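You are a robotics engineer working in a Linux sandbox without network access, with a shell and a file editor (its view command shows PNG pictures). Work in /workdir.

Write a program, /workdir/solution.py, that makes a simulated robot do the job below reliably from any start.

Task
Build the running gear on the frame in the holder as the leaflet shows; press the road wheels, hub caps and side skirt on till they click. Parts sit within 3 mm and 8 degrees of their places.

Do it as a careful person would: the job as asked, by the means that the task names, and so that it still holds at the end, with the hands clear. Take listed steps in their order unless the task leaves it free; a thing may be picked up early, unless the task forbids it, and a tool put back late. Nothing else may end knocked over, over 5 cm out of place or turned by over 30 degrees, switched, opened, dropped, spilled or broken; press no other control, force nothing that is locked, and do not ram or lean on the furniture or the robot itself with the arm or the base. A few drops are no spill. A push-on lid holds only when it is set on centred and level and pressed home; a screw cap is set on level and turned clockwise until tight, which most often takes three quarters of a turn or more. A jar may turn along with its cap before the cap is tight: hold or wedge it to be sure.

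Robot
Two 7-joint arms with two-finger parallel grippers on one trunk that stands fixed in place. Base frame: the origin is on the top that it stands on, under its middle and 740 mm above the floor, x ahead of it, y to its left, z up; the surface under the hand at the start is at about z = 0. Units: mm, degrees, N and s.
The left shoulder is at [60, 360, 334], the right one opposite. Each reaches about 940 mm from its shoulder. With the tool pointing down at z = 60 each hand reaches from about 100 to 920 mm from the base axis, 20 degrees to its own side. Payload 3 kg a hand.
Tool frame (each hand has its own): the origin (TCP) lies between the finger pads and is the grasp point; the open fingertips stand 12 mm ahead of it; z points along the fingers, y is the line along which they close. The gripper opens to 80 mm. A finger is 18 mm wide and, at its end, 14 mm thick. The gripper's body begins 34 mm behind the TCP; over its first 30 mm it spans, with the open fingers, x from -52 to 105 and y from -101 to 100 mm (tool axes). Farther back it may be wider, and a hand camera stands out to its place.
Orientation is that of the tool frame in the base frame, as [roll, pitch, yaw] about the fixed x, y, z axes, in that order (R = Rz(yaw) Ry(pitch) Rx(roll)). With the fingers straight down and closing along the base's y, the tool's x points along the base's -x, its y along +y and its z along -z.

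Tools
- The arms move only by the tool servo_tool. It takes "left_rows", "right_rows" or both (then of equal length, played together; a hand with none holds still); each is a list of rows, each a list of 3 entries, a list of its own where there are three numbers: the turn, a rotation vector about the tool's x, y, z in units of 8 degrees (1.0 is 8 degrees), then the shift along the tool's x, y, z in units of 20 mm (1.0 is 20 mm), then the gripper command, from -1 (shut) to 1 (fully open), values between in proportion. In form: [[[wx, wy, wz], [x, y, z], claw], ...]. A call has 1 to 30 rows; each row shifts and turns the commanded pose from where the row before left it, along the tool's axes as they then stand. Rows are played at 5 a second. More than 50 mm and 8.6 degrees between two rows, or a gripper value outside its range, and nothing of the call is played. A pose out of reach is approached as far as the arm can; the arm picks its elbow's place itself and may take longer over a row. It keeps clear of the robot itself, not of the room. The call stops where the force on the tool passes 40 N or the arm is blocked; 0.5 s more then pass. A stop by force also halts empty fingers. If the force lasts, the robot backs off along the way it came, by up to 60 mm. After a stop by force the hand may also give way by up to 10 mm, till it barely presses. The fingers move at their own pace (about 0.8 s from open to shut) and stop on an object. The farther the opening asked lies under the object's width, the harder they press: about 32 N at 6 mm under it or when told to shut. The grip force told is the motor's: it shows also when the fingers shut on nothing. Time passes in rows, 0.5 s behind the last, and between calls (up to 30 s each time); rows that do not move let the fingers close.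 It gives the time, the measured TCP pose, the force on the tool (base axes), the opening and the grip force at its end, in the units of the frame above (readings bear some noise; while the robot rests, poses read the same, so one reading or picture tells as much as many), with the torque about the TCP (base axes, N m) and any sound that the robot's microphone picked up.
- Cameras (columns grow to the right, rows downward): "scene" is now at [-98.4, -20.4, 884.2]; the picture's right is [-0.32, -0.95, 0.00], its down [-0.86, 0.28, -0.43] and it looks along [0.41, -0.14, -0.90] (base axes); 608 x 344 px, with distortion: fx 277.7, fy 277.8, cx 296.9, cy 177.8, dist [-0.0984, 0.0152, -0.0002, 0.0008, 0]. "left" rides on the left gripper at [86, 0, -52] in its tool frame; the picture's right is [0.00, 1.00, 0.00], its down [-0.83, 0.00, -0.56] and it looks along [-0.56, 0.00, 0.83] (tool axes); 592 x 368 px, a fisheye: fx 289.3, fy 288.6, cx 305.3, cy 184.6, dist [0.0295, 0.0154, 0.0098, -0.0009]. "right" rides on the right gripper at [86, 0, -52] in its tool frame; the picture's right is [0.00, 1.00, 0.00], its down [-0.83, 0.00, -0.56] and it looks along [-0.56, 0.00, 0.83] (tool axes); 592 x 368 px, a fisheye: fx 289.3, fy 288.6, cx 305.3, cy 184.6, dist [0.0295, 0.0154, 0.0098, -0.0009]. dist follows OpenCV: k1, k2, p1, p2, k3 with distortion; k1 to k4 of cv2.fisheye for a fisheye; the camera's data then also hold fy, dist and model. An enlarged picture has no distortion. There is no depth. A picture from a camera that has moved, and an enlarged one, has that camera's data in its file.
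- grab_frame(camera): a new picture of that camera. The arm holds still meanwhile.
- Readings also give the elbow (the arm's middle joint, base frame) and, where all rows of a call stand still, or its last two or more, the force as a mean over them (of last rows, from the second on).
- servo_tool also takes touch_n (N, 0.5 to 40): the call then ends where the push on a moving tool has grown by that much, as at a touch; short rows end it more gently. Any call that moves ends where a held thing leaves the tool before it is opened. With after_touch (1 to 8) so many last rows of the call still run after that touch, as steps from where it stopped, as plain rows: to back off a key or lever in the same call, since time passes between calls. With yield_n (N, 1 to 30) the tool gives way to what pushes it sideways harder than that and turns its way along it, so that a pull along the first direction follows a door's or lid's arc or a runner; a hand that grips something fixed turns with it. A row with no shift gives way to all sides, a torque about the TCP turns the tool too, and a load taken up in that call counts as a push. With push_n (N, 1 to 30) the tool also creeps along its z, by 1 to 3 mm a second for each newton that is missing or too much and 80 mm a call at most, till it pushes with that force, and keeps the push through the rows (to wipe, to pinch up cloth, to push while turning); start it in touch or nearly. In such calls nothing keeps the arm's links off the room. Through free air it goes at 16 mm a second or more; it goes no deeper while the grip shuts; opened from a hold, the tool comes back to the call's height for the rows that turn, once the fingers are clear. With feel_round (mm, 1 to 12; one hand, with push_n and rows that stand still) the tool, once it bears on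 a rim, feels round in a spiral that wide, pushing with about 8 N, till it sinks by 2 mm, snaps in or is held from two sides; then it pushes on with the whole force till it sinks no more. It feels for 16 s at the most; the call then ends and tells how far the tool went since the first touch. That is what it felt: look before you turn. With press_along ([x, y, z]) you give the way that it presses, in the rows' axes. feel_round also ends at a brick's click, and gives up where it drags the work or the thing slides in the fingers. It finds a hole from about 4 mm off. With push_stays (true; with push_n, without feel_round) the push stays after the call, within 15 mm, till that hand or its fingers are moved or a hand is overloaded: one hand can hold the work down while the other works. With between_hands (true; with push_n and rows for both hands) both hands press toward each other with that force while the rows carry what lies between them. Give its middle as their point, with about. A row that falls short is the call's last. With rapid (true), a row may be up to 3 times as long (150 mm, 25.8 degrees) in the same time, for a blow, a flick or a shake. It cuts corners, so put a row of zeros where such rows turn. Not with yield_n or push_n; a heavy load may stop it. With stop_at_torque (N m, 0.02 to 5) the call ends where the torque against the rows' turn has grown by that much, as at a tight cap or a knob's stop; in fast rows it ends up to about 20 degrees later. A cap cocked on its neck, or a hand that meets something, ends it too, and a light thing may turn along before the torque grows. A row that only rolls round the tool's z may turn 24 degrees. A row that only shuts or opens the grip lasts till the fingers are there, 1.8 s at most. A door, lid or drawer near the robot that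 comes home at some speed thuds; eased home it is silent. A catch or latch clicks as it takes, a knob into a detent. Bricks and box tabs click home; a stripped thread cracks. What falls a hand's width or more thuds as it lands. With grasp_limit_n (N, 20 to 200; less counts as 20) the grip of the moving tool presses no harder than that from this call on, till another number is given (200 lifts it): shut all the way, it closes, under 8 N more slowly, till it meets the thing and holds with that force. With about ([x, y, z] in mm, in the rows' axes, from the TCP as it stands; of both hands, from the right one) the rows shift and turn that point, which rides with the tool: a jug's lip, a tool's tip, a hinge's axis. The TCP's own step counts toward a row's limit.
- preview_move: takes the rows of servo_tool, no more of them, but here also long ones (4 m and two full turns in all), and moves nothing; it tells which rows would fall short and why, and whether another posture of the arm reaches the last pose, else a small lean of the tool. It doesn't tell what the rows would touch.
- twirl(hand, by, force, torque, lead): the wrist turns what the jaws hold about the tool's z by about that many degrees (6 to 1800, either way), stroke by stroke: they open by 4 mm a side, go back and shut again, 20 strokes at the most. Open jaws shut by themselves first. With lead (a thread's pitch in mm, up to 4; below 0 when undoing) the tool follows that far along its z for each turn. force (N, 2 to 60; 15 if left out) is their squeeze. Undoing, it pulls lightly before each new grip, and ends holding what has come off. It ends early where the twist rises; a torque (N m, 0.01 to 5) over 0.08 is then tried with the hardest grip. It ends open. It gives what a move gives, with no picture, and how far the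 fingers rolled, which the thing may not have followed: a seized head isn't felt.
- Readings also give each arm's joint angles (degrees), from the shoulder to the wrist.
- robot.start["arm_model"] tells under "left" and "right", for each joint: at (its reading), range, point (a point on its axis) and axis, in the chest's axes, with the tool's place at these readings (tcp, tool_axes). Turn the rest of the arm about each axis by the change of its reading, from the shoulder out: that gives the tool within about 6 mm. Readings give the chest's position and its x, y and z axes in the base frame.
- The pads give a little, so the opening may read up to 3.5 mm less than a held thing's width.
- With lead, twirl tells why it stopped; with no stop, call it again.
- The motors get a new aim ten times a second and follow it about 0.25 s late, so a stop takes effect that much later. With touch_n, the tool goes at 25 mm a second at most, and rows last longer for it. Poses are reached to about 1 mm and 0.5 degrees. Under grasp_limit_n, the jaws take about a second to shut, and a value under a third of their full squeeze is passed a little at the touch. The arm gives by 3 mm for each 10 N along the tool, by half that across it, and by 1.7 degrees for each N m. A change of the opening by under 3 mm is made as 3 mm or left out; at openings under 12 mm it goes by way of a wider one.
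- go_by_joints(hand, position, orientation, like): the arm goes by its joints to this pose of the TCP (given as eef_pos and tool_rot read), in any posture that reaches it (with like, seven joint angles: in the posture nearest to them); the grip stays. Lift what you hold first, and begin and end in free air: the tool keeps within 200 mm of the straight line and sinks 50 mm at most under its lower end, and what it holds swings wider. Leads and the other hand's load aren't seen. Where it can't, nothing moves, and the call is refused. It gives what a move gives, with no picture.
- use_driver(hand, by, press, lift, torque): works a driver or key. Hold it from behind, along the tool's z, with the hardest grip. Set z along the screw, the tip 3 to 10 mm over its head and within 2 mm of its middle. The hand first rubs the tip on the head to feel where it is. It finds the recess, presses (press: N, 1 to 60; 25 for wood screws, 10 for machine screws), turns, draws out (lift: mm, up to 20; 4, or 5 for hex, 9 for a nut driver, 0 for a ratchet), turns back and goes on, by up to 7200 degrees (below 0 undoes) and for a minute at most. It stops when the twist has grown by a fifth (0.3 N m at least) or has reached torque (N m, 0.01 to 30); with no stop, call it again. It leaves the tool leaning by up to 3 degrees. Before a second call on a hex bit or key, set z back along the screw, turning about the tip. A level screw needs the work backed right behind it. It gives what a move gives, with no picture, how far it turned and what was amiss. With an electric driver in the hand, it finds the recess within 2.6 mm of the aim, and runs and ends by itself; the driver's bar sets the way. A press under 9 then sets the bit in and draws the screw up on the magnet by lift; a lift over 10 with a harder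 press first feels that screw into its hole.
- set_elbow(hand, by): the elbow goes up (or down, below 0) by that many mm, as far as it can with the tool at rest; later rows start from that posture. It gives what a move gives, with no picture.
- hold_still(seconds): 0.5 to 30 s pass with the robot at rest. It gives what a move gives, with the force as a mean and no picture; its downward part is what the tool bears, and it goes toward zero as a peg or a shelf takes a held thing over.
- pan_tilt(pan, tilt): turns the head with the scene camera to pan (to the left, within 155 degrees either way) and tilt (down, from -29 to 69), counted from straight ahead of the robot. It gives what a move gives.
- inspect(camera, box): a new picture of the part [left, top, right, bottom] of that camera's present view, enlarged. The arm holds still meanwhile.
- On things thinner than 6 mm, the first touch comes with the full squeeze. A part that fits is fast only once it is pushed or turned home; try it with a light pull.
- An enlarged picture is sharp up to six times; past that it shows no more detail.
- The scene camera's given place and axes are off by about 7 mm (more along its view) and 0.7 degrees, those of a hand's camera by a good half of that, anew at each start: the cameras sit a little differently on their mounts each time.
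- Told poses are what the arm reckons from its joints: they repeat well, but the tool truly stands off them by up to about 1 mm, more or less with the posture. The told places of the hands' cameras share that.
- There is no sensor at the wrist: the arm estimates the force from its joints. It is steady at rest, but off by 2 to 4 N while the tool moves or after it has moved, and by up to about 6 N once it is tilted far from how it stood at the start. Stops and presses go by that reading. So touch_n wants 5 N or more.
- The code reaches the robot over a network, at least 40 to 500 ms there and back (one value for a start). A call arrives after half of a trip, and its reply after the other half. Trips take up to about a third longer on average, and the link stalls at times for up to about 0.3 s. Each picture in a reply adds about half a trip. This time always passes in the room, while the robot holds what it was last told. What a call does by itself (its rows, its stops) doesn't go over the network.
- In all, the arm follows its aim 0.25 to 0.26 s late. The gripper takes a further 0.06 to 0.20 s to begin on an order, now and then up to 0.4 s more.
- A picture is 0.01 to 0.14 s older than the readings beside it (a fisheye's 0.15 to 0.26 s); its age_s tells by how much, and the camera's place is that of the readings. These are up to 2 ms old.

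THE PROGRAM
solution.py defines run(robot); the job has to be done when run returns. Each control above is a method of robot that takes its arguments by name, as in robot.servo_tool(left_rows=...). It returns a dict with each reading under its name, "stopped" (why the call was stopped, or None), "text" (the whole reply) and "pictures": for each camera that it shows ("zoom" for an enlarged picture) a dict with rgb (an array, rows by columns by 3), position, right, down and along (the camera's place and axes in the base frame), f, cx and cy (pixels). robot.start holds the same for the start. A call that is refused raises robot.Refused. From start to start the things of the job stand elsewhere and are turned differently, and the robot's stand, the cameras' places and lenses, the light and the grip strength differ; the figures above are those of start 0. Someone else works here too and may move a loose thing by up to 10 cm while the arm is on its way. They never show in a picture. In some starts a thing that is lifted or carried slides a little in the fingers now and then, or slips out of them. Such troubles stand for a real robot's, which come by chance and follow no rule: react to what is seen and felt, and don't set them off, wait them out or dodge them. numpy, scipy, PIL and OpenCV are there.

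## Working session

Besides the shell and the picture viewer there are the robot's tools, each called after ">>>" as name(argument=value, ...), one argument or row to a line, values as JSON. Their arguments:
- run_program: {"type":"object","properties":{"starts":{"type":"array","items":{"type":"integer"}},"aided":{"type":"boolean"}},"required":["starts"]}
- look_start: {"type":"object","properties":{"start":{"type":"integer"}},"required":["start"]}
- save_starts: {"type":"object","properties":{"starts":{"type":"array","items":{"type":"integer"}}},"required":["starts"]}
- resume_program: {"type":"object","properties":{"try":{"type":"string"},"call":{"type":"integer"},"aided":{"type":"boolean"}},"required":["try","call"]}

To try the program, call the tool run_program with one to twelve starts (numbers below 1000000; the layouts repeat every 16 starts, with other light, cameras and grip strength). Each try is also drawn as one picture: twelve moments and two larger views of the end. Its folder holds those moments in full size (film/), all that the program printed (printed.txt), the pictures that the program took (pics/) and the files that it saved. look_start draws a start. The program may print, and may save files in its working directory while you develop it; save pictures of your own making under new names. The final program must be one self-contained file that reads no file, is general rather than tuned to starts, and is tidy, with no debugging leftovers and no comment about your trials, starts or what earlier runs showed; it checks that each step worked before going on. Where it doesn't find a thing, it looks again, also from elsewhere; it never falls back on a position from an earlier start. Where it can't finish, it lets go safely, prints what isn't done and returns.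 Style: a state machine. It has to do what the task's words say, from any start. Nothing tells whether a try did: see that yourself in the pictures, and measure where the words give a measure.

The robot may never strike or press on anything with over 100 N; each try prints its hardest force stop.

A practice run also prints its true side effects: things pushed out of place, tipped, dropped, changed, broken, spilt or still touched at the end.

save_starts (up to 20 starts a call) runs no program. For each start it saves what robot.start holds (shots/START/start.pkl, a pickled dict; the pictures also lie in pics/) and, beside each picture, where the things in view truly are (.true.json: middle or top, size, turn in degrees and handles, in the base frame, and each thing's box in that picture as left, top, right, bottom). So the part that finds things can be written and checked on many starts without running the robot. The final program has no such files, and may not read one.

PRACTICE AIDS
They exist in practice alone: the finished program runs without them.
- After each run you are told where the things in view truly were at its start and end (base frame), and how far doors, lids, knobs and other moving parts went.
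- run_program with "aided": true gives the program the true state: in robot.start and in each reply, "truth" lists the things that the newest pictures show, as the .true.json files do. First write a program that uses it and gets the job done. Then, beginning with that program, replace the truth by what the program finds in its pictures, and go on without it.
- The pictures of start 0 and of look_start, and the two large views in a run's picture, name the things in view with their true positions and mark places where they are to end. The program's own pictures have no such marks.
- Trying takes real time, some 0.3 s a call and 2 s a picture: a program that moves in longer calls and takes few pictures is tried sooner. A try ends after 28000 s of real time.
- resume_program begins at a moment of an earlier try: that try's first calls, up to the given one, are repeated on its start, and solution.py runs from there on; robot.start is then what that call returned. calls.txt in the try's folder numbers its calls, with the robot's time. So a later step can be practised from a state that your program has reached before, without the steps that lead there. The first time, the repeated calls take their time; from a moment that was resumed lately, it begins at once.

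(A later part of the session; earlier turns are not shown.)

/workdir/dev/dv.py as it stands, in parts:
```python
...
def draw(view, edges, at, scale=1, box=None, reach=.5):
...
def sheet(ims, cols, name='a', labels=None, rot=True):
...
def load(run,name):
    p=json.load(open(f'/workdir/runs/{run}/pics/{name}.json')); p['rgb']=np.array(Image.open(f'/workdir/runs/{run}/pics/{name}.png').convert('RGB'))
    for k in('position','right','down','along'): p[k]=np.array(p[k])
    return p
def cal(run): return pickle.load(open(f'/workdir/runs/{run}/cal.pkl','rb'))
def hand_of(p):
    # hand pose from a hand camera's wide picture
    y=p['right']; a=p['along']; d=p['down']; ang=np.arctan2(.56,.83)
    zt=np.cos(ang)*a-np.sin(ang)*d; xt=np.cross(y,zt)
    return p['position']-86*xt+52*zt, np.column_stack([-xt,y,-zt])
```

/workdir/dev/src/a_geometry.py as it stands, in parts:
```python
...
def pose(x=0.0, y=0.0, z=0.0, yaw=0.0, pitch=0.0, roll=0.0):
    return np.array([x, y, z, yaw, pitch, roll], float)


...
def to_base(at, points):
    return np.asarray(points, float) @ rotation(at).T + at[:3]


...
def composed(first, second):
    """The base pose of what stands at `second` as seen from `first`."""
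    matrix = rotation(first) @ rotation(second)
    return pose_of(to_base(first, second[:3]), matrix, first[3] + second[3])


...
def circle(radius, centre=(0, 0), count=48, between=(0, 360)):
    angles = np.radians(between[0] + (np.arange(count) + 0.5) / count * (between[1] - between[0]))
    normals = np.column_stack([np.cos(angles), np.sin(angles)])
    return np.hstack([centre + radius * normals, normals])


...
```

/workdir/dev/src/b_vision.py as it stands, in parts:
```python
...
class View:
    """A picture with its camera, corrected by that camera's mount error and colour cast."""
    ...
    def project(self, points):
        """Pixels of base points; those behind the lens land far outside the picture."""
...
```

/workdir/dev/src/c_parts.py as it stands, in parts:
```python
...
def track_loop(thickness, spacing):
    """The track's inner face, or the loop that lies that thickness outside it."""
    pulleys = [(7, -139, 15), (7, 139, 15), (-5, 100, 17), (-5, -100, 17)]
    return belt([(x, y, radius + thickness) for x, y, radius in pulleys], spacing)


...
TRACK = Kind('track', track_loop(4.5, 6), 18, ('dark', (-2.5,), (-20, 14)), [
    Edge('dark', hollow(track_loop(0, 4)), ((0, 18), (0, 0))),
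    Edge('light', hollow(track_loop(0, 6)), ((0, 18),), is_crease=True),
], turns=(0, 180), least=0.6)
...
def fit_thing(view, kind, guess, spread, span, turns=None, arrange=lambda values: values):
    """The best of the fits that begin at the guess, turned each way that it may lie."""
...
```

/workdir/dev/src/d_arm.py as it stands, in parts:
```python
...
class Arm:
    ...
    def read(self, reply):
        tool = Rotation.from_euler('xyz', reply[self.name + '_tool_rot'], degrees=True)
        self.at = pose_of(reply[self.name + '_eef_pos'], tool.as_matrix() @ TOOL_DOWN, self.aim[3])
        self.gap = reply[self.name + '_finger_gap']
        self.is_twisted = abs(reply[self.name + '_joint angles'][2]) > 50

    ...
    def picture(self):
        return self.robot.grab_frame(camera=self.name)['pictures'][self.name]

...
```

>>> run_program(
  starts=[36,35,38,39],
)

```text
start 36: the program ran to its end; ended at 550 s after 341 calls; force stops 0; side effects: none; picture: runs/017_start36/film.png
truly, at the start (base frame, mm): smooth idler middle [317.0, 344.0, 14.0], turned -70.0 degrees; toothed sprocket middle [482.0, -399.0, 14.0], turned -96.0 degrees; moulded track middle [199.0, -12.0, 10.0], turned 113.0 degrees; big road wheel middle [230.0, 235.0, 14.0], turned -70.0 degrees; big road wheel middle [305.0, 263.0, 14.0], turned -70.0 degrees; big road wheel middle [380.0, 291.0, 14.0], turned -70.0 degrees; big road wheel middle [370.0, -316.0, 14.0], turned -96.0 degrees; big road wheel middle [450.0, -324.0, 14.0], turned -96.0 degrees; big road wheel middle [529.0, -332.0, 14.0], turned -96.0 degrees; hub cap middle [403.0, -391.0, 11.0], turned -96.0 degrees; side skirt middle [497.0, 62.0, 6.0], turned -95.0 degrees; leaflet middle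 [648.0, -10.0, 133.0], turned -90.0 degrees; blue kitting tray middle [292.0, 297.0, 7.0], turned -70.0 degrees; track side frame middle [380.0, -10.0, 25.0], turned -90.0 degrees
truly, at the end (base frame, mm): smooth idler middle [382.0, 130.0, 23.0], turned -68.0 degrees; toothed sprocket middle [381.0, -148.0, 23.0], turned -96.0 degrees; moulded track middle [374.0, -9.0, 23.0], turned -90.0 degrees; big road wheel middle [369.0, -110.0, 23.0], turned -87.0 degrees; big road wheel middle [369.0, 10.0, 23.0], turned -75.0 degrees; big road wheel middle [369.0, 50.0, 23.0], turned -70.0 degrees; big road wheel middle [369.0, 90.0, 23.0], turned -81.0 degrees; big road wheel middle [369.0, -30.0, 23.0], turned -112.0 degrees; big road wheel middle [369.0, -70.0, 23.0], turned -96.0 degrees; hub cap middle [381.0, -149.0, 37.0], turned -114.0 degrees; hub cap middle [381.0, 129.0, 37.0], turned -99.0 degrees; side skirt middle [497.0, 62.0, 6.0], turned -95.0 degrees; blue kitting tray middle [446.0, -360.0, 7.0], turned -96.0 degrees
Not done: track, side skirt

start 35: the program ran to its end; ended at 649 s after 374 calls; force stops 0; side effects: none; picture: runs/017_start35/film.png
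truly, at the start (base frame, mm): smooth idler middle [466.0, 369.0, 14.0], turned -82.0 degrees; toothed sprocket middle [420.0, -396.0, 14.0], turned -86.0 degrees; moulded track middle [130.0, -7.0, 9.0], turned -81.0 degrees; big road wheel middle [357.0, 282.0, 14.0], turned -82.0 degrees; big road wheel middle [436.0, 293.0, 14.0], turned -82.0 degrees; big road wheel middle [515.0, 303.0, 14.0], turned -82.0 degrees; big road wheel middle [296.0, -332.0, 14.0], turned -86.0 degrees; big road wheel middle [375.0, -327.0, 14.0], turned -86.0 degrees; big road wheel middle [455.0, -322.0, 14.0], turned -86.0 degrees; hub cap middle [387.0, 359.0, 11.0], turned -82.0 degrees; hub cap middle [340.0, -401.0, 11.0], turned -86.0 degrees; side skirt middle [284.0, 13.0, 6.0], turned -84.0 degrees; leaflet middle [644.0, -17.0, 133.0], turned -89.0 degrees; blue kitting tray middle [431.0, 328.0, 7.0], turned -82.0 degrees; track side frame middle [380.0, -10.0, 25.0], turned -90.0 degrees
truly, at the end (base frame, mm): smooth idler middle [381.0, 129.0, 23.0], turned -81.0 degrees; toothed sprocket middle [380.0, -148.0, 23.0], turned -94.0 degrees; moulded track middle [374.0, -8.0, 23.0], turned -90.0 degrees; big road wheel middle [369.0, 10.0, 23.0], turned -82.0 degrees; big road wheel middle [369.0, 50.0, 23.0], turned -81.0 degrees; big road wheel middle [369.0, 90.0, 23.0], turned -65.0 degrees; big road wheel middle [369.0, -110.0, 23.0], turned -102.0 degrees; big road wheel middle [369.0, -30.0, 23.0], turned -86.0 degrees; big road wheel middle [369.0, -70.0, 23.0], turned -86.0 degrees; hub cap middle [381.0, 129.0, 37.0], turned -78.0 degrees; hub cap middle [381.0, -149.0, 37.0], turned -77.0 degrees; side skirt middle [284.0, 13.0, 6.0], turned -84.0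 degrees; blue kitting tray middle [378.0, -363.0, 7.0], turned -86.0 degrees; blue kitting tray middle [431.0, 328.0, 7.0], turned -82.0 degrees
Not done: track, side skirt

start 38: the program ran to its end; ended at 639 s after 363 calls; force stops 1, the hardest at 40 N; side effects: none; picture: runs/017_start38/film.png
truly, at the start (base frame, mm): smooth idler middle [454.0, 385.0, 14.0], turned -74.0 degrees; toothed sprocket middle [372.0, -367.0, 14.0], turned -91.0 degrees; moulded track middle [202.0, 4.0, 10.0], turned 90.0 degrees; big road wheel middle [358.0, 283.0, 14.0], turned -74.0 degrees; big road wheel middle [435.0, 305.0, 14.0], turned -74.0 degrees; big road wheel middle [512.0, 326.0, 14.0], turned -74.0 degrees; big road wheel middle [253.0, -293.0, 14.0], turned -91.0 degrees; big road wheel middle [333.0, -294.0, 14.0], turned -91.0 degrees; big road wheel middle [413.0, -296.0, 14.0], turned -91.0 degrees; hub cap middle [377.0, 363.0, 11.0], turned -74.0 degrees; hub cap middle [292.0, -366.0, 11.0], turned -91.0 degrees; side skirt middle [510.0, -26.0, 6.0], turned -92.0 degrees; leaflet middle [648.0, -10.0, 133.0], turned -90.0 degrees; blue kitting tray middle [426.0, 339.0, 7.0], turned -74.0 degrees; track side frame middle [380.0, -10.0, 25.0], turned -90.0 degrees
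truly, at the end (base frame, mm): smooth idler middle [381.0, 128.0, 23.0], turned -74.0 degrees; toothed sprocket middle [381.0, -149.0, 23.0], turned -102.0 degrees; moulded track middle [375.0, -12.0, 23.0], turned -90.0 degrees; big road wheel middle [369.0, 50.0, 23.0], turned -75.0 degrees; big road wheel middle [369.0, 90.0, 23.0], turned -58.0 degrees; big road wheel middle [369.0, -110.0, 23.0], turned -44.0 degrees; big road wheel middle [369.0, -70.0, 23.0], turned -61.0 degrees; big road wheel middle [369.0, 10.0, 23.0], turned -91.0 degrees; big road wheel middle [369.0, -30.0, 23.0], turned -91.0 degrees; hub cap middle [381.0, 129.0, 37.0], turned -75.0 degrees; hub cap middle [381.0, -149.0, 37.0], turned -91.0 degrees; side skirt middle [510.0, -26.0, 6.0], turned -92.0 degrees; blue kitting tray middle [426.0, 339.0, 7.0], turned -74.0 degrees
Not done: track, side skirt

start 39: the program ran to its end; ended at 594 s after 339 calls; force stops 0; side effects: none; picture: runs/017_start39/film.png
truly, at the start (base frame, mm): smooth idler middle [537.0, 396.0, 14.0], turned -99.0 degrees; toothed sprocket middle [336.0, -332.0, 14.0], turned -98.0 degrees; moulded track middle [238.0, -9.0, 11.0], turned 104.0 degrees; big road wheel middle [408.0, 344.0, 14.0], turned -99.0 degrees; big road wheel middle [487.0, 331.0, 14.0], turned -99.0 degrees; big road wheel middle [566.0, 319.0, 14.0], turned -99.0 degrees; big road wheel middle [226.0, -245.0, 14.0], turned -98.0 degrees; big road wheel middle [305.0, -255.0, 14.0], turned -98.0 degrees; big road wheel middle [385.0, -266.0, 14.0], turned -98.0 degrees; hub cap middle [458.0, 409.0, 11.0], turned -99.0 degrees; hub cap middle [256.0, -321.0, 11.0], turned -98.0 degrees; side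 skirt middle [484.0, 39.0, 6.0], turned -83.0 degrees; leaflet middle [639.0, -16.0, 133.0], turned -90.0 degrees; track side frame middle [380.0, 40.0, 25.0], turned -90.0 degrees; blue kitting tray middle [492.0, 367.0, 7.0], turned -99.0 degrees
truly, at the end (base frame, mm): smooth idler middle [381.0, 178.0, 23.0], turned -100.0 degrees; toothed sprocket middle [380.0, -100.0, 23.0], turned -96.0 degrees; moulded track middle [373.0, 39.0, 23.0], turned -90.0 degrees; big road wheel middle [369.0, 139.0, 23.0], turned -84.0 degrees; big road wheel middle [369.0, 19.0, 23.0], turned -100.0 degrees; big road wheel middle [369.0, -21.0, 23.0], turned -103.0 degrees; big road wheel middle [369.0, -61.0, 23.0], turned -95.0 degrees; big road wheel middle [369.0, 59.0, 23.0], turned -99.0 degrees; big road wheel middle [369.0, 99.0, 23.0], turned -98.0 degrees; hub cap middle [381.0, 178.0, 37.0], turned -100.0 degrees; hub cap middle [381.0, -100.0, 37.0], turned -72.0 degrees; side skirt middle [484.0, 39.0, 6.0], turned -83.0 degrees
Not done: track, side skirt
```

```bash
cd /workdir; n=$(grep -n "hub cap SEAT" runs/017_start36/log.txt | head -1 | cut -d: -f1); tail -n +$n runs/017_start36/log.txt | cut -c1-220 | head -120
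```

```text
 327.7 #215-216 choose -> APPROACH front hub cap SEAT right part [ 401.6 -391.8    6.     0. ] start [ 401.6 -391.8   20.5   90.     0.     0. ] open 31 room 21.2 goal [380.7 129.   31.5   0. ]
 332.1 #216-218 approach -> CHOOSE hub [ 401.6 -391.8    6. ]
 332.1 #218-219 choose -> GRASP front hub cap SEAT right part [ 401.6 -391.8    6.     0. ] start [ 401.6 -391.8   20.5   90.     0.     0. ] open 31 room 21.2 goal [380.7 129.   31.5   0. ]
      #221 {'touch_n': 7.0} pos [ 401.4 -390.8   34.2] F [ 0.2 -1.1 -1.6] gap 30.9 heard None stop None
      #226 {'touch_n': 7.0} pos [ 402.  -392.4   20.8] F [ 1.5 -1.4 -2. ] gap 30.9 heard None stop None
 342.2 #219-227 grasp -> CARRY at [ 402.  -392.4   20.9   90.     0.1    0. ] gap 13.8 tw 0 part-seat [  21.8 -521.4  -25.5]
 346.2 #227-228 carry -> ALIGN at [380.2 129.7  62.2  90.    0.1   0. ] gap 13.8 tw 0 part-seat [ 0.   0.7 15.8]
      fit hub cap guess [  0.    0.  -14.9 -90.    0.    0. ] -> [-0.16, 1.36, -13.56, -90.0, -3.42, 0.0] sup 0.87 inview 1.00
      fit hub cap guess [  0.    0.  -14.9 -90.    0.    0. ] -> [-0.15, 1.36, -13.56, -90.0, -3.43, 0.0] sup 0.87 inview 1.00
      fit hub cap guess [  0.    0.  -14.9 -90.    6.    0. ] -> [-1.82, 1.4, -12.65, -90.0, 0.92, 0.0] sup 0.71 inview 1.00
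      fit hub cap guess [  0.    0.  -14.9 -90.   -6.    0. ] -> [1.09, 1.3, -14.27, -90.0, -6.63, 0.0] sup 0.90 inview 1.00
 352.1 #228-234 align -> INSERT at [381.5 129.7  52.3  90.    3.6   0.1] gap 13.8 tw 0 part-seat [-0.1 -0.2  7.3]
      #235 {'touch_n': 9} pos [381.8 129.5  47.8] F [-0.8 -0.2  1.2] gap 13.8 heard None stop stopped in row 4 (right hand): the force on the tool changed by as much as was asked; the commanded pose now l
 353.8 #234-235 insert -> PRESS at [381.8 129.5  47.8  90.    3.6   0.1] gap 13.8 tw 0 part-seat [ 0.2 -0.4  2.8]
      #236 {'push_n': 16} pos [381.7 129.3  46.7] F [-4.7 -5.7 17.2] gap 13.8 heard snap stop None
 357.1 #235-237 press -> RELEASE at [381.6 129.3  46.7  90.    3.4   0.2] gap 13.8 tw 0 part-seat [ 0.  -0.6  1.7]
 360.8 #237-240 release -> CHECK at [381.4 128.7  84.2  90.    3.3   0.2] gap 22.8 tw 0
      fit hub cap guess [380.2 128.9  31.5  -0.1   0.    0. ] -> [380.43, 128.7, 32.74, -0.07, 0.0, 0.0] sup 0.92 inview 1.00
 360.8 #240-241 check -> CHOOSE at [381.4 128.7  84.2  90.    3.3   0.2] gap 22.8 tw 0
 360.8 #241-242 choose -> APPROACH rear hub cap SEAT right part [241.1 316.5   6.    0. ] start [241.1 316.5  20.5 135.    0.    0. ] open 31 room 17.2 goal [ 380.6 -149.    31.5  -45. ]
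 363.9 #242-244 approach -> CHOOSE hub [241.4 316.    6. ]
 363.9 #244-245 choose -> GRASP rear hub cap SEAT right part [241.4 316.    6.    0. ] start [241.4 316.   20.5 135.    0.    0. ] open 31 room 17.8 goal [ 380.6 -149.    31.5  -45. ]
      #247 {'touch_n': 7.0} pos [240.5 316.1  33.2] F [-1.5 -1.5  0. ] gap 30.9 heard None stop None
      #249 {'touch_n': 7.0} pos [241.4 316.5  20.3] F [ 0.   0.1 -0.2] gap 30.9 heard None stop None
 370.8 #245-250 grasp -> CARRY at [241.3 316.4  20.2 135.    0.    0. ] gap 13.8 tw 0 part-seat [-138.6  465.5  -25.5]
 374.8 #250-251 carry -> ALIGN at [ 379.5 -149.4   60.3   90.1    0.2    0. ] gap 13.8 tw 0 part-seat [-0.4 -0.4 14.6]
      fit hub cap guess [   0.     0.   -14.2 -135.     0.     0. ] -> [-2.69, 1.77, -13.12, -135.0, -2.69, 0.0] sup 0.81 inview 1.00
      fit hub cap guess [   0.     0.   -14.2 -135.     0.     0. ] -> [-2.8, 1.77, -13.04, -135.0, -2.55, 0.0] sup 0.80 inview 1.00
      fit hub cap guess [   0.     0.   -14.2 -135.     6.     0. ] -> [-4.08, 1.82, -12.34, -135.0, 0.98, 0.0] sup 0.74 inview 1.00
      fit hub cap guess [   0.     0.   -14.2 -135.    -6.     0. ] -> [-1.12, 1.63, -14.03, -135.0, -6.54, 0.0] sup 0.85 inview 1.00
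 376.4 #251-253 align -> INSERT at [ 381.4 -145.7   51.    90.1    2.7    0.1] gap 13.8 tw 0 part-seat [-0.3  0.1  6.5]
      #254 {'touch_n': 9} pos [ 381.4 -147.    46.1] F [ 0.3 -3.1  0.7] gap 13.8 heard snap stop stopped in row 4 (right hand): the force on the tool changed by as much as was asked; the commanded pose now l
 378.2 #253-254 insert -> PRESS at [ 381.4 -147.    46.1   90.     2.7    0. ] gap 13.8 tw 0 part-seat [-0.2 -1.2  1.6]
      #255 {'push_n': 16} pos [ 381.5 -147.    46.1] F [-2.9 -5.4 14.4] gap 13.8 heard None stop None
 381.3 #254-256 press -> RELEASE at [ 381.4 -147.    46.1   90.     2.7    0.1] gap 13.8 tw 0 part-seat [-0.3 -1.2  1.6]
 385.3 #256-259 release -> CHECK at [ 381.1 -145.8   84.6   90.1    2.6   -0. ] gap 22.8 tw 0
      fit hub cap guess [ 379.9 -149.1   31.5   -0.1    0.     0. ] -> [380.1, -149.87, 33.38, -0.07, 0.0, 0.0] sup 0.86 inview 1.00
 385.3 #259-260 check -> CHOOSE at [ 381.1 -145.8   84.6   90.1    2.6   -0. ] gap 22.8 tw 0
 389.8 #260-263 choose -> APPROACH track SEAT left part [198.7 -11.3   2.  203.7] start [ 218.8  -57.1   16.5 -246.3    0.     0. ] open 69 room 27.2 goal [373.7 -10.   14.   -0. ]
 395.7 #263-265 approach -> CHOOSE trac[199.7 -12.6   2.  203.4]
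 395.7 #265-266 choose -> GRASP track SEAT left part [199.7 -12.6   2.  203.4] start [ 219.6  -58.4   16.5 -246.6    0.     0. ] open 69 room 26.0 goal [373.7 -10.   14.   -0. ]
      #268 {'touch_n': 7.0} pos [220.3 -58.8  35.4] F [-2.1 -0.4  0.5] gap 68.7 heard None stop None
      #271 {'touch_n': 7.0} pos [219.4 -58.2  16.9] F [-1.5 -2.7 -0.2] gap 68.7 heard None stop None
 406.1 #266-272 grasp -> CARRY at [ 219.5  -58.4   17.1 -246.6   -0.1    0.1] gap 52.8 tw 0 part-seat [-174.7   -2.5  -11.9]
 412.5 #272-273 carry -> ALIGN at [374.3  40.3  99.6 -90.2   0.1  -0.1] gap 52.8 tw 0 part-seat [-0.2  0.3 70.4]
      fit track guess [ 50.    0.  -15.1  90.    0.    0. ] -> [51.23, 0.04, -17.75, 90.37, 3.07, 0.0] sup 0.63 inview 0.42
      fit track guess [ 50.    0.  -15.1  90.    0.    0. ] -> [51.27, 0.04, -17.76, 90.37, 3.07, 0.0] sup 0.63 inview 0.42
      fit track guess [ 50.    0.  -15.1  90.    6.    0. ] -> [50.41, 0.15, -17.5, 90.05, 3.85, 0.0] sup 0.84 inview 0.42
      fit track guess [ 50.    0.  -15.1  90.   -6.    0. ] -> [39.28, 0.57, -19.79, 89.76, -1.45, 0.0] sup 0.49 inview 0.42
 414.8 #273-275 align -> ALIGN at [374.9  41.5  57.4 -89.8  -3.7  -0.1] gap 52.8 tw 0 part-seat [ 0.9  0.1 29.2]
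      fit track guess [ 50.4   0.1 -17.5  90.1   0.    0. ] -> [44.34, 1.18, -20.13, 89.88, 3.44, 0.0] sup 0.65 inview 0.45
      fit track guess [ 50.4   0.1 -17.5  90.1   0.    0. ] -> [44.34, 1.18, -20.13, 89.88, 3.44, 0.0] sup 0.65 inview 0.45
      fit track guess [ 50.4   0.1 -17.5  90.1   6.    0. ] -> [51.31, 0.76, -19.53, 90.43, 5.1, 0.0] sup 0.70 inview 0.43
      fit track guess [ 50.4   0.1 -17.5  90.1  -6.    0. ] -> [50.28, 0.9, -19.94, 88.05, -1.34, 0.0] sup 0.50 inview 0.41
 422.0 #275-282 align -> INSERT at [374.3  42.2  47.7 -90.4  -4.9  -0. ] gap 52.8 tw 0 part-seat [ 0.4 -0.6 18.6]
      #283 {'touch_n': 9} pos [375.1  42.6  29.9] F [-1.8 -1.   3.7] gap 52.8 heard None stop None
 424.6 #282-283 insert -> PRESS at [375.1  42.6  29.9 -90.3  -4.3   0.2] gap 52.8 tw 0 part-seat [ 1.3 -0.   0.3]
      #284 {'push_n': 8} pos [374.8  42.3  29.6] F [-1.6 -0.8  6.9] gap 52.8 heard None stop None
 427.8 #283-285 press -> RELEASE at [374.8  42.6  29.6 -90.5  -4.9   0.2] gap 52.8 tw 0 part-seat [ 0.9 -0.2  0.5]
 432.4 #285-288 release -> CHECK at [374.   43.  149.2 -90.5  -5.    0. ] gap 60.6 tw 0
      fit track guess [374.3 -10.   14.    0.    0.    0. ] -> [374.66, -16.64, 11.81, -0.51, 0.0, 0.0] sup 0.52 inview 0.59
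 432.4 #288-289 check -> RECOVER at [374.   43.  149.2 -90.5  -5.    0. ] gap 60.6 tw 0
 435.0 #289-292 recover -> SEARCH 
 440.1 #292-297 search -> SWEEP side[496.7  62.1   2.   -5.5]
 511.5 #297-323 sweep -> SEARCH 
 518.3 #323-328 search -> SWEEP side[496.7  62.1   2.   -5.5]
 542.7 #328-336 sweep -> CHOOSE trac[373.8 -21.7  13.  359.2]
 542.7 #336-336 choose -> SEARCH track SEAT left part [199.7 -12.6   2.  203.4] start [ 219.6  -58.4   16.5 -246.6    0.     0. ] open 69 room 26.0 goal [373.7 -10.   14.   -0. ]
 549.5 #336-341 search -> SWEEP side[496.7  62.1   2.   -5.5]
 549.5 #341-341 withdraw -> END at [399.9 379.9 450.9 -90.2   0.    0. ] gap 68.7 tw 0
```

```bash
cd /workdir; sed -n 270,292p runs/017_start36/calls.txt | cut -c1-150; ls runs/017_start36/pics/*left.png | tail -12 | tr '\n' ' '
```

```text
270 401.9 s servo_tool
271 404.1 s servo_tool
272 406.1 s servo_tool
273 412.5 s servo_tool
274 412.6 s grab_frame
275 414.8 s servo_tool
276 414.9 s grab_frame
277 416.7 s servo_tool
278 417.8 s servo_tool
279 418.8 s servo_tool
280 419.9 s servo_tool
281 420.9 s servo_tool
282 422.0 s servo_tool
283 424.6 s servo_tool
284 426.9 s servo_tool
285 427.8 s servo_tool
286 429.3 s servo_tool
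287 430.7 s servo_tool
288 432.4 s servo_tool
289 432.5 s grab_frame
290 433.7 s servo_tool
291 435.0 s servo_tool
292 435.1 s grab_frame
runs/017_start36/pics/329_left.png runs/017_start36/pics/332_left.png runs/017_start36/pics/340_left.png runs/017_start36/pics/342_left.png runs/017_start36/pics/344_left.png runs/017_start36/pics/346_left.png runs/017_start36/pics/348_left.png runs/017_start36/pics/351_left.png runs/017_start36/pics/374_left.png runs/017_start36/pics/376_left.png runs/017_start36/pics/378_left.png runs/017_start36/pics/380_left.png 
```

```bash
cd /workdir; ls runs/017_start36/pics/*.png | xargs -n1 basename | tr '\n' ' '; echo; grep -c . runs/017_start36/calls.txt; grep -n -E "grab_frame|inspect" runs/017_start36/calls.txt | wc -l; cat runs/017_start36/pics/329_left.json
```

```text
000_left.png 000_right.png 000_scene.png 007_scene.png 008_zoom.png 011_left.png 016_left.png 018_left.png 024_right.png 029_right.png 031_right.png 035_zoom.png 036_zoom.png 037_zoom.png 041_left.png 053_zoom.png 063_left.png 067_left.png 079_zoom.png 094_left.png 100_right.png 110_zoom.png 120_right.png 124_right.png 132_zoom.png 146_right.png 149_right.png 162_zoom.png 172_right.png 175_right.png 184_zoom.png 195_right.png 198_right.png 207_zoom.png 219_right.png 225_left.png 230_right.png 239_zoom.png 250_right.png 253_right.png 265_zoom.png 278_right.png 281_right.png 289_zoom.png 298_right.png 303_left.png 313_left.png 315_left.png 329_left.png 332_left.png 335_zoom.png 336_zoom.png 337_zoom.png 340_left.png 342_left.png 344_left.png 346_left.png 348_left.png 351_left.png 355_right.png 357_right.png 359_right.png 362_right.png 364_right.png 366_right.png 369_zoom.png 370_zoom.png 371_zoom.png 374_left.png 376_left.png 378_left.png 380_left.png 383_zoom.png 384_zoom.png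 385_zoom.png 
341
72
{"position": [375.1, 133.5, 193.0], "right": [1.0, -0.0078, -0.0016], "down": [-0.0051, -0.7743, 0.6329], "along": [-0.0062, -0.6328, -0.7743], "f": 289.3, "cx": 305.3, "cy": 184.6, "fy": 288.6, "dist": [0.0295, 0.0154, 0.0098, -0.0009], "model": "fisheye", "age_s": 0.196}
```

```bash
cd /workdir; cat > /tmp/t.py <<'E'
exec(open('/workdir/dev/dv.py').read())
run='017_start36'; c=cal(run); ims=[]
for n,g in (('313',pose(374.3,40.3-50,99.6-15.1)),('315',None),('329',composed(c['left'][0],pose(-6,0,14)))):
    p=load(run,n+'_left'); v=View(p,*c['left'][1:])
    if g is None:
        g=composed(pose(374.9,41.5,57.4,-89.8,-3.7,-.1),pose(50,0,-15.1,90))
    ims.append(draw(v,TRACK.edges,g,2))
sheet(ims,1,rot=False)
E
python /tmp/t.py
```

```text
(no output)
```

View /workdir/pics/a.png

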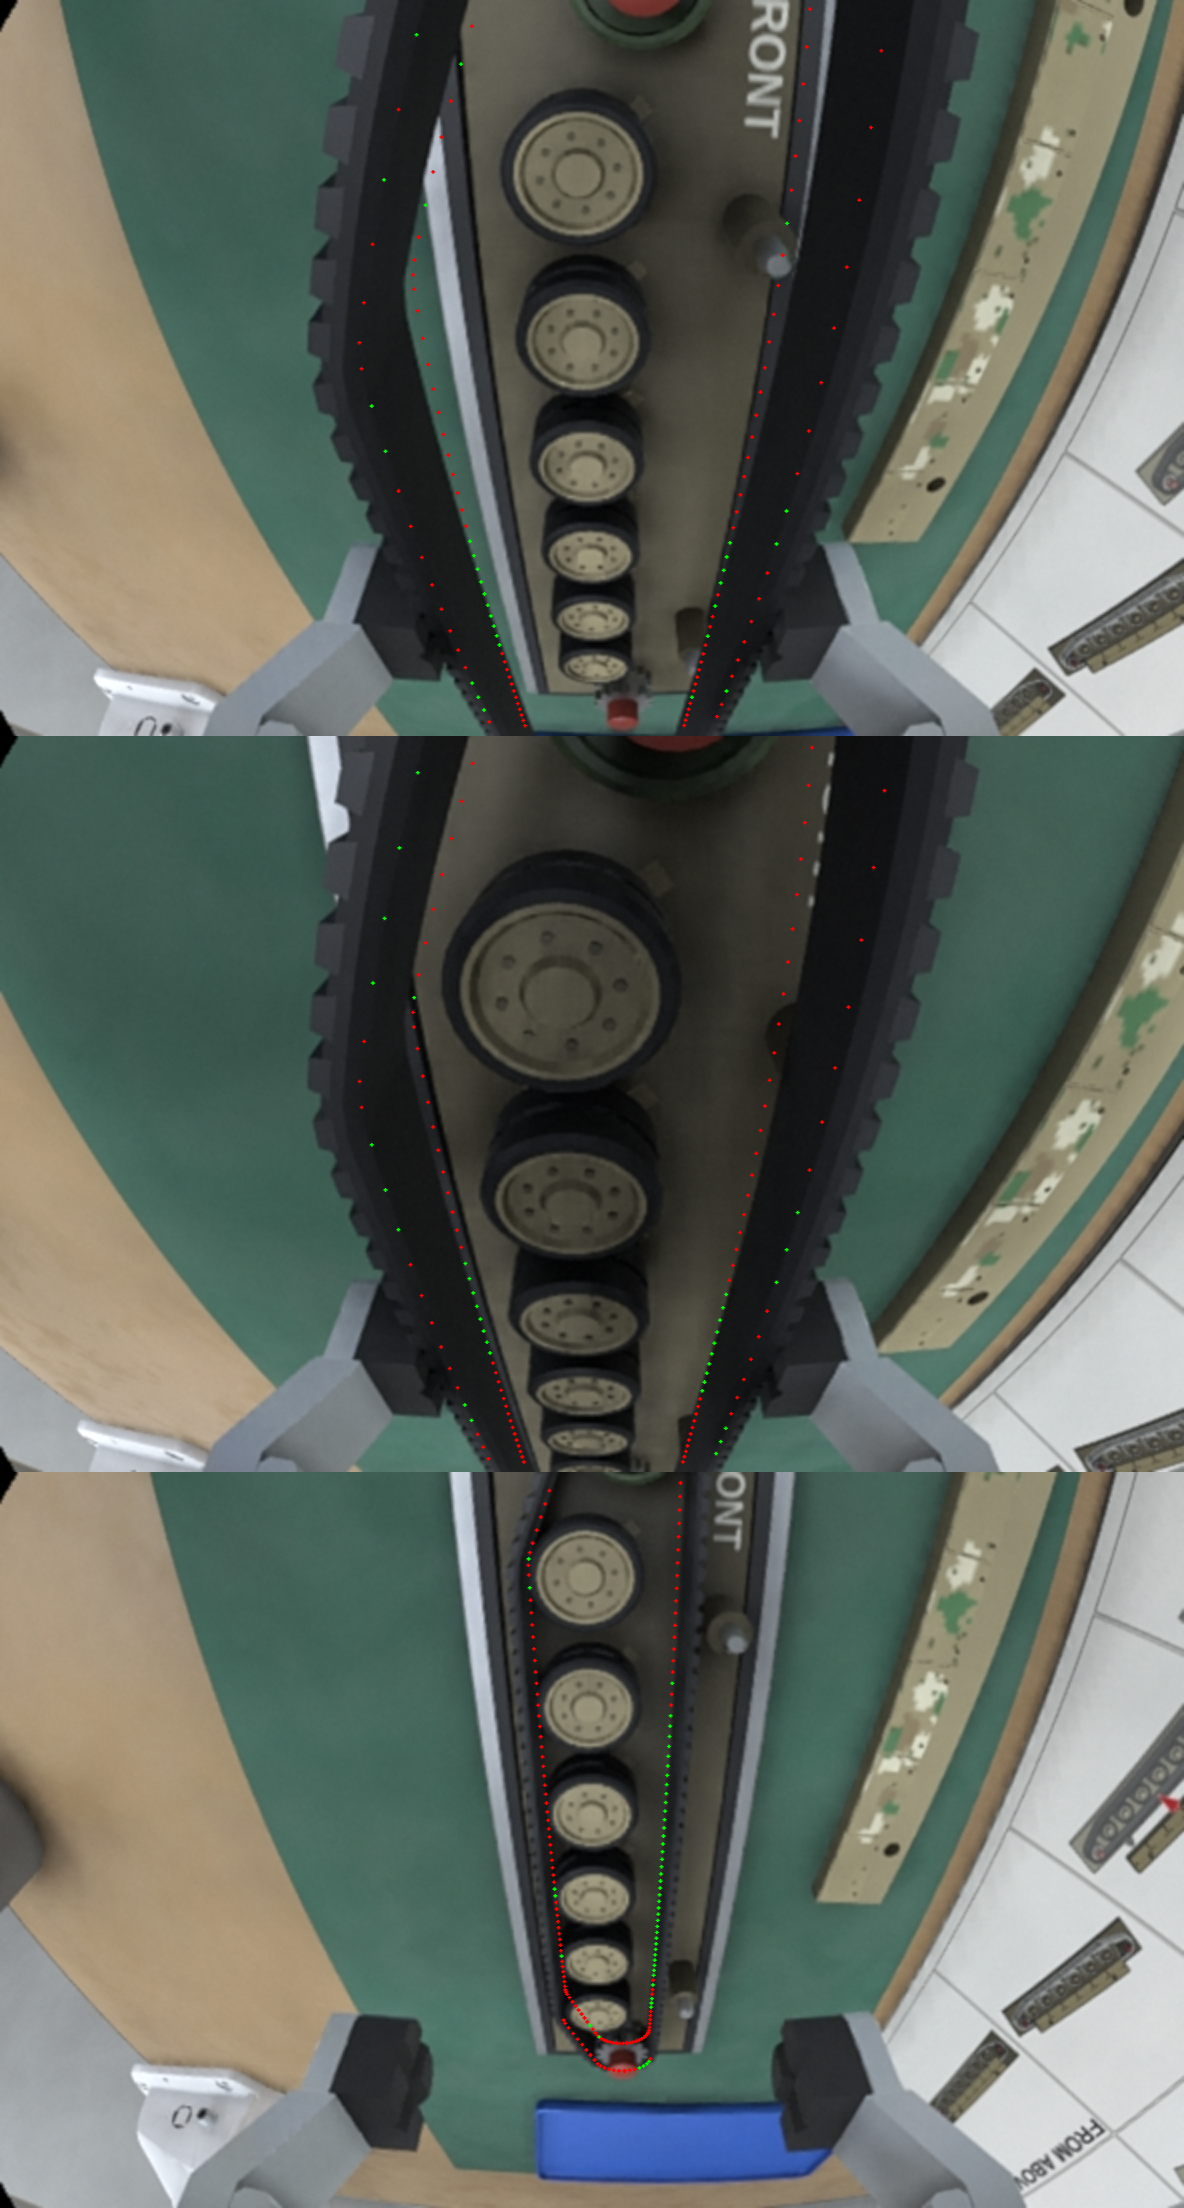

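```bash
cd /workdir; for s in 35 38 39; do echo == $s; n=$(grep -n "track SEAT\|track STAGE" runs/017_start$s/log.txt | head -1 | cut -d: -f1); tail -n +$n runs/017_start$s/log.txt | cut -c1-190 | sed '/check -> RECOVER/q' | grep -v "touch_n': 7"; done; grep -n "stop stopped" runs/017_start38/log.txt | grep -v "as much as" | cut -c1-250
```

```text
== 35
 426.8 #273-274 choose -> APPROACH track SEAT right part [128.4  -7.    2.    8.8] start [136.  -56.4  17.5  98.8   0.    4. ] open 69 room 23.3 goal [373.4  -9.9  14.    0. ]
 430.5 #274-276 approach -> CHOOSE trac[128.7  -7.5   2.    8.7]
 430.5 #276-277 choose -> GRASP track SEAT right part [128.7  -7.5   2.    8.7] start [137.5 -64.9  16.5  98.7   0.    0. ] open 69 room 5.9 goal [373.4  -9.9  14.    0. ]
 439.1 #277-281 grasp -> CARRY at [137.6 -64.9  16.7  98.8   0.1  -0. ] gap 52.7 tw 0 part-seat [-244.     2.1  -12.1]
      #282 {} pos [138.3 -65.7  84.5] F [ 1.4  0.2 -0.1] gap 7.1 heard None stop stopped in row 2 (right hand): the held thing left the tool; the commanded pose is now the measured one
 440.6 #281-282 carry -> RECOVER at [138.3 -65.7  84.5  98.8   0.2  -0.1] gap 7.1 tw 0 part-seat [-243.2    1.3   55.6]
 443.7 #282-285 recover -> CHOOSE trac[127.   -7.7   2.   10.6]
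 443.7 #285-286 choose -> GRASP track SEAT right part [127.   -7.7   2.   10.6] start [137.6 -64.7  16.5 100.6   0.    0. ] open 69 room 8.0 goal [373.4  -9.9  14.    0. ]
 452.3 #286-290 grasp -> CARRY at [138.3 -64.9  16.5 100.5   0.2  -0.2] gap 52.7 tw 0 part-seat [-244.9    1.8  -12.2]
 456.1 #290-291 carry -> ALIGN at [373.3 -68.3 100.7  90.    0.3  -0. ] gap 52.7 tw 0 part-seat [ 0.6 -0.6 71.9]
      fit track guess [ 58.    0.  -14.5 -90.    0.    0. ] -> [56.65, 0.69, -16.44, -90.09, -0.74, 0.0] sup 0.55 inview 0.48
      fit track guess [ 58.    0.  -14.5 -90.    0.    0. ] -> [55.21, 0.69, -16.46, -90.08, -0.77, 0.0] sup 0.59 inview 0.48
      fit track guess [ 58.    0.  -14.5 -90.    6.    0. ] -> [54.97, 0.68, -16.53, -90.08, -0.72, 0.0] sup 0.63 inview 0.48
      fit track guess [ 58.    0.  -14.5 -90.   -6.    0. ] -> [54.96, 0.69, -16.49, -90.08, -0.75, 0.0] sup 0.62 inview 0.48
 458.5 #291-293 align -> ALIGN at [372.7 -65.1  61.5  90.    0.8   0. ] gap 52.7 tw 0 part-seat [-0.7 -0.6 30.2]
      fit track guess [ 55.    0.7 -16.5 -90.1   0.    0. ] -> [54.78, 0.37, -17.26, -90.07, -0.72, 0.0] sup 0.67 inview 0.48
      fit track guess [ 55.    0.7 -16.5 -90.1   0.    0. ] -> [58.91, 0.52, -16.74, -90.52, 0.96, 0.0] sup 0.61 inview 0.48
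      fit track guess [ 55.    0.7 -16.5 -90.1   6.    0. ] -> [59.2, 0.64, -16.38, -90.52, 1.11, 0.0] sup 0.64 inview 0.49
      fit track guess [ 55.    0.7 -16.5 -90.1  -6.    0. ] -> [54.79, 0.37, -17.25, -90.07, -0.73, 0.0] sup 0.67 inview 0.48
 460.8 #293-295 align -> INSERT at [373.2 -64.4  52.1  90.    0.8   0. ] gap 52.7 tw 0 part-seat [ 0.1 -0.1 20.1]
      #296 {'touch_n': 9} pos [373.8 -65.7  40.4] F [ 1.1 -2.1  0.8] gap 52.7 heard None stop stopped in row 9 (right hand): the force on the tool changed by as much as was asked; the comman
      #297 {'push_n': 10, 'feel_round': 3} pos [373.7 -66.7  29.7] F [-0.7 -0.7  5. ] gap 52.7 heard None stop stopped in row 8 (right hand): it sank and bears again, or is held from two sid
 467.7 #295-298 insert -> PRESS at [373.9 -66.6  31.3  90.2  -1.9   0. ] gap 52.7 tw 0 part-seat [ 0.6 -1.5  1.9]
      #299 {'push_n': 8} pos [373.9 -66.7  29.7] F [-0.5 -1.5  7.4] gap 52.7 heard None stop None
 471.0 #298-300 press -> RELEASE at [373.8 -66.7  29.7  90.2  -2.    0. ] gap 52.7 tw 0 part-seat [ 0.5 -1.6  0.4]
 475.3 #300-303 release -> CHECK at [374.3 -66.8 150.4  90.2  -2.    0. ] gap 60.7 tw 0
      fit track guess [372.7  -9.7  14.   -0.    0.    0. ] -> [372.37, -4.17, 13.3, 0.13, 0.0, 0.0] sup 0.46 inview 0.67
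 475.3 #303-304 check -> RECOVER at [374.3 -66.8 150.4  90.2  -2.    0. ] gap 60.7 tw 0
== 38
 450.9 #276-277 choose -> APPROACH track SEAT left part [201.7   4.3   2.  179.7] start [ 201.4  -45.7   16.5 -270.3    0.     0. ] open 69 room 30.0 goal [373.8  -9.9  14.    0. ]
 458.2 #277-279 approach -> CHOOSE trac[202.4   3.6   2.  179.6]
 458.2 #279-280 choose -> GRASP track SEAT left part [202.4   3.6   2.  179.6] start [ 202.   -46.4   16.5 -270.4    0.     0. ] open 69 room 30.0 goal [373.8  -9.9  14.    0. ]
 462.8 #280-282 grasp -> RECOVER at [ 202.6  -46.5   32.8 -270.5    0.1   -0.4] gap 69.1 tw 0
 465.9 #282-285 recover -> CHOOSE trac[202.3   3.4   2.  179.6]
 465.9 #285-286 choose -> GRASP track SEAT left part [202.3   3.4   2.  179.6] start [ 201.9  -46.6   16.5 -270.4    0.     0. ] open 69 room 30.0 goal [373.8  -9.9  14.    0. ]
 476.0 #286-291 grasp -> CARRY at [ 202.   -46.4   17.5 -270.5    0.2   -0.4] gap 52.9 tw 0 part-seat [-171.3   14.   -12.2]
 484.0 #291-293 carry -> ALIGN at [374.1  41.1 101.4 -90.1  -0.1   0.4] gap 52.9 tw 0 part-seat [ 0.2  1.5 72. ]
      fit track guess [ 50.    0.  -15.5  90.    0.    0. ] -> [52.18, -0.7, -14.57, 90.58, -0.86, 0.0] sup 0.70 inview 0.40
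      fit track guess [ 50.    0.  -15.5  90.    0.    0. ] -> [52.17, -0.7, -14.57, 90.58, -0.86, 0.0] sup 0.71 inview 0.40
      fit track guess [ 50.    0.  -15.5  90.    6.    0. ] -> [49.55, -0.71, -14.59, 89.74, 1.23, 0.0] sup 0.65 inview 0.39
      fit track guess [ 50.    0.  -15.5  90.   -6.    0. ] -> [44.14, -0.69, -15.71, 90.06, -4.82, 0.0] sup 0.43 inview 0.40
 486.7 #293-295 align -> ALIGN at [374.9  42.3  61.2 -90.6   0.8   0.4] gap 52.9 tw 0 part-seat [-0.1  0.8 31.9]
      fit track guess [ 52.2  -0.7 -14.6  90.6   0.    0. ] -> [48.06, 0.64, -17.56, 90.41, 0.17, 0.0] sup 0.68 inview 0.41
      fit track guess [ 52.2  -0.7 -14.6  90.6   0.    0. ] -> [48.06, 0.64, -17.56, 90.41, 0.17, 0.0] sup 0.68 inview 0.41
      fit track guess [ 52.2  -0.7 -14.6  90.6   6.    0. ] -> [52.76, 0.5, -17.09, 90.86, 1.55, 0.0] sup 0.59 inview 0.41
      fit track guess [ 52.2  -0.7 -14.6  90.6  -6.    0. ] -> [48.05, 0.64, -17.56, 90.41, 0.16, 0.0] sup 0.68 inview 0.41
 494.9 #295-302 align -> INSERT at [373.4  36.8  50.1 -90.5  -0.2  -0.1] gap 52.9 tw 0 part-seat [-0.3 -0.9 18.7]
      #303 {'touch_n': 9} pos [373.9  37.4  40.6] F [-0.9 -0.9 -0.3] gap 52.9 heard None stop stopped in row 8 (left hand): the force on the tool changed by as much as was asked; the command
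      #304 {'push_n': 10, 'feel_round': 3} pos [374.2  38.8  29.8] F [-1.8 -0.1  3.1] gap 52.9 heard None stop stopped in row 8 (left hand): it sank and bears again, or is held from two side
 501.9 #302-305 insert -> PRESS at [374.2  38.7  30.9 -90.1  -2.8   0.8] gap 52.6 tw 0 part-seat [1.1 0.3 1.7]
      #306 {'push_n': 8} pos [374.6  38.7  29.9] F [-3.1  0.9  9.8] gap 52.9 heard None stop None
 505.4 #305-307 press -> RELEASE at [374.6  38.8  29.9 -90.1  -2.8   0.7] gap 52.6 tw 0 part-seat [1.5 0.4 0.7]
 509.9 #307-310 release -> CHECK at [374.   38.4 150.1 -90.1  -2.8   0.7] gap 60.8 tw 0
      fit track guess [373.9 -10.5  14.    0.    0.    0. ] -> [374.6, -17.77, 12.44, 0.19, 0.0, 0.0] sup 0.56 inview 0.60
 509.9 #310-311 check -> RECOVER at [374.   38.4 150.1 -90.1  -2.8   0.7] gap 60.8 tw 0
== 39
 439.1 #269-270 choose -> APPROACH track SEAT left part [238.4  -9.1   2.  194.3] start [ 250.8  -57.5   16.5 -255.7    0.     0. ] open 69 room 15.5 goal [374.3  40.   14.   -0. ]
 445.9 #270-272 approach -> CHOOSE trac[238.   -9.5   2.  194.2]
 445.9 #272-273 choose -> GRASP track SEAT left part [238.   -9.5   2.  194.2] start [ 250.3  -58.    16.5 -255.8    0.     0. ] open 69 room 15.5 goal [374.3  40.   14.   -0. ]
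 456.0 #273-278 grasp -> CARRY at [ 250.4  -58.1   16.7 -255.9    0.     0.1] gap 52.7 tw 0 part-seat [-135.4  -49.   -12. ]
 462.2 #278-279 carry -> ALIGN at [374.5  88.7  99.  -90.    0.   -0.2] gap 52.7 tw 0 part-seat [ 0.8 -0.7 70.3]
      fit track guess [ 50.    0.  -14.7  90.    0.    0. ] -> [52.52, -0.4, -13.86, 90.57, -1.31, 0.0] sup 0.52 inview 0.37
      fit track guess [ 50.    0.  -14.7  90.    0.    0. ] -> [52.19, -0.4, -13.88, 90.43, -0.92, 0.0] sup 0.51 inview 0.36
      fit track guess [ 50.    0.  -14.7  90.    6.    0. ] -> [51.7, -0.39, -13.95, 90.07, 0.23, 0.0] sup 0.77 inview 0.37
      fit track guess [ 50.    0.  -14.7  90.   -6.    0. ] -> [42.44, -0.35, -15.38, 89.9, -5.46, 0.0] sup 0.37 inview 0.38
 465.0 #279-281 align -> ALIGN at [374.   90.4  56.4 -90.5  -0.4   0. ] gap 52.7 tw 0 part-seat [-0.5 -0.7 28.8]
      fit track guess [ 51.7  -0.4 -13.9  90.1   0.    0. ] -> [48.2, 0.86, -16.71, 90.31, 0.71, 0.0] sup 0.71 inview 0.39
      fit track guess [ 51.7  -0.4 -13.9  90.1   0.    0. ] -> [48.2, 0.86, -16.7, 90.31, 0.71, 0.0] sup 0.71 inview 0.39
      fit track guess [ 51.7  -0.4 -13.9  90.1   6.    0. ] -> [53.3, 0.77, -16.48, 90.76, 2.13, 0.0] sup 0.67 inview 0.39
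      fit track guess [ 51.7  -0.4 -13.9  90.1  -6.    0. ] -> [48.19, 0.86, -16.7, 90.31, 0.71, 0.0] sup 0.70 inview 0.39
 468.3 #281-284 align -> INSERT at [373.1  87.9  49.3 -90.5  -0.8  -0. ] gap 52.7 tw 0 part-seat [-0.1  0.1 19.3]
      #285 {'touch_n': 9} pos [373.6  88.5  38.5] F [-1.  1.  0.] gap 52.7 heard None stop stopped in row 8 (left hand): the force on the tool changed by as much as was asked; the commanded 
      #286 {'push_n': 10, 'feel_round': 3} pos [372.9  89.5  28.5] F [0.3 0.8 0.9] gap 52.7 heard None stop stopped in row 8 (left hand): it sank and bears again, or is held from two sides; 
 475.0 #284-287 insert -> PRESS at [373.   89.4  28.6 -90.2  -2.2   0. ] gap 52.7 tw 0 part-seat [ 0.1  1.2 -0.3]
      #288 {'push_n': 8} pos [373.3  88.9  28.4] F [-0.9  2.3  8.2] gap 52.7 heard None stop None
 478.5 #287-289 press -> RELEASE at [373.1  88.9  28.4 -90.4  -2.3  -0. ] gap 52.7 tw 0 part-seat [-0.   0.7 -0.4]
 483.6 #289-292 release -> CHECK at [373.2  89.9 150.1 -90.4  -2.2   0. ] gap 60.7 tw 0
      fit track guess [373.6  39.4  14.   -0.1   0.    0. ] -> [373.0, 31.46, 12.33, -0.46, 0.0, 0.0] sup 0.56 inview 0.60
 483.6 #292-293 check -> RECOVER at [373.2  89.9 150.1 -90.4  -2.2   0. ] gap 60.7 tw 0
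36:      #75 {'push_n': 10, 'feel_round': 3} pos [368.   51.   31.7] F [ 0.1 -1.7  3.9] gap 30.2 heard None stop stopped in row 8 (left hand): it sank and bears again, or is held from two sides; the commanded pose is now th
39:      #78 {} pos [368.4  50.9  30.2] F [-0.3 -1.2  0.7] gap 30.6 heard None stop stopped in row 2 (left hand): the force on the tool passed its limit at 40 N (the readings are from after the 
135:      #200 {'push_n': 10, 'feel_round': 3} pos [ 381.5 -150.6   30. ] F [ 0.1 -0.4  2.4] gap 26.6 heard None stop stopped in row 8 (right hand): it sank and bears again, or is held from two sides; the commanded pose is now t
174:      #248 {'push_n': 10, 'feel_round': 3} pos [380.9 127.1  48. ] F [ 0.6 -1.   1.5] gap 13.7 heard snap stop stopped in row 8 (left hand): it sank and bears again, or is held from two sides; the commanded pose is now th
222:      #304 {'push_n': 10, 'feel_round': 3} pos [374.2  38.8  29.8] F [-1.8 -0.1  3.1] gap 52.9 heard None stop stopped in row 8 (left hand): it sank and bears again, or is held from two sides; the commanded pose is now th
```

```bash
cd /workdir; for s in 35 38 39; do ls runs/017_start$s/pics/*.png | xargs -n1 basename | awk -F_ '$1>300 && $1<365' | tr '\n' ' '; echo; done; cat > /tmp/t.py <<'E'
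exec(open('/workdir/dev/dv.py').read())
run='017_start36'; c=cal(run)
for n in ('313','315'):
    p=load(run,n+'_left'); print(hand_of(p)[0])
def planv(v,at,z,xr=(-40,40),yr=(-165,165),k=4):
    x,y=np.meshgrid(np.arange(*xr,1/k),np.arange(*yr,1/k),indexing='ij')
    px=v.project(to_base(at,np.stack([x,y,np.full(x.shape,z)],-1)))
    im=cv2.remap(v.picture['rgb'],px.astype(np.float32),None,cv2.INTER_CUBIC)
    im=(255*(im/255.)**.55).astype(np.uint8)
    for t,col in((0,(255,0,0)),(4.5,(255,255,0))):
        for a,b in track_loop(t,6)[:,:2]: cv2.circle(im,(int((b-yr[0])*k),int((a-xr[0])*k)),1,col,-1)
    return im
v=View(load(run,'303_left'),*c['left'][1:])
at,s,_=fit_thing(v,TRACK,pose(199.7,-12.6,2,203.4),(5,5,2,3,0,0),3,[0]); print(at,s)
ims=[planv(v,at,18)]
v=View(load(run,'313_left'),*c['left'][1:])
ims.append(planv(v,composed(pose(374.3,40.3,99.6,-90.2,.1,-.1),composed(pose(50.4,.15,-17.5,0,3.85),pose(yaw=90))),18))
sheet(ims,1,rot=False)
E
python /tmp/t.py
```

```text
313_right.png 317_right.png 326_right.png 334_right.png 336_right.png 346_right.png 349_right.png 353_zoom.png 354_zoom.png 355_zoom.png 357_left.png 359_left.png 361_left.png 364_left.png 
306_zoom.png 317_left.png 320_left.png 326_left.png 336_left.png 338_left.png 354_left.png 357_left.png 360_zoom.png 361_zoom.png 362_zoom.png 
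310_left.png 313_left.png 322_left.png 324_left.png 336_left.png 339_left.png 342_zoom.png 343_zoom.png 344_zoom.png 346_left.png 350_zoom.png 351_zoom.png 352_zoom.png 354_left.png 356_left.png 358_left.png 361_left.png 363_left.png 
[374.51  40.58  99.6 ]
[375.18  41.95  57.2 ]
[199.81 -12.83   2.31 203.44   0.     0.  ] 0.93010753
```

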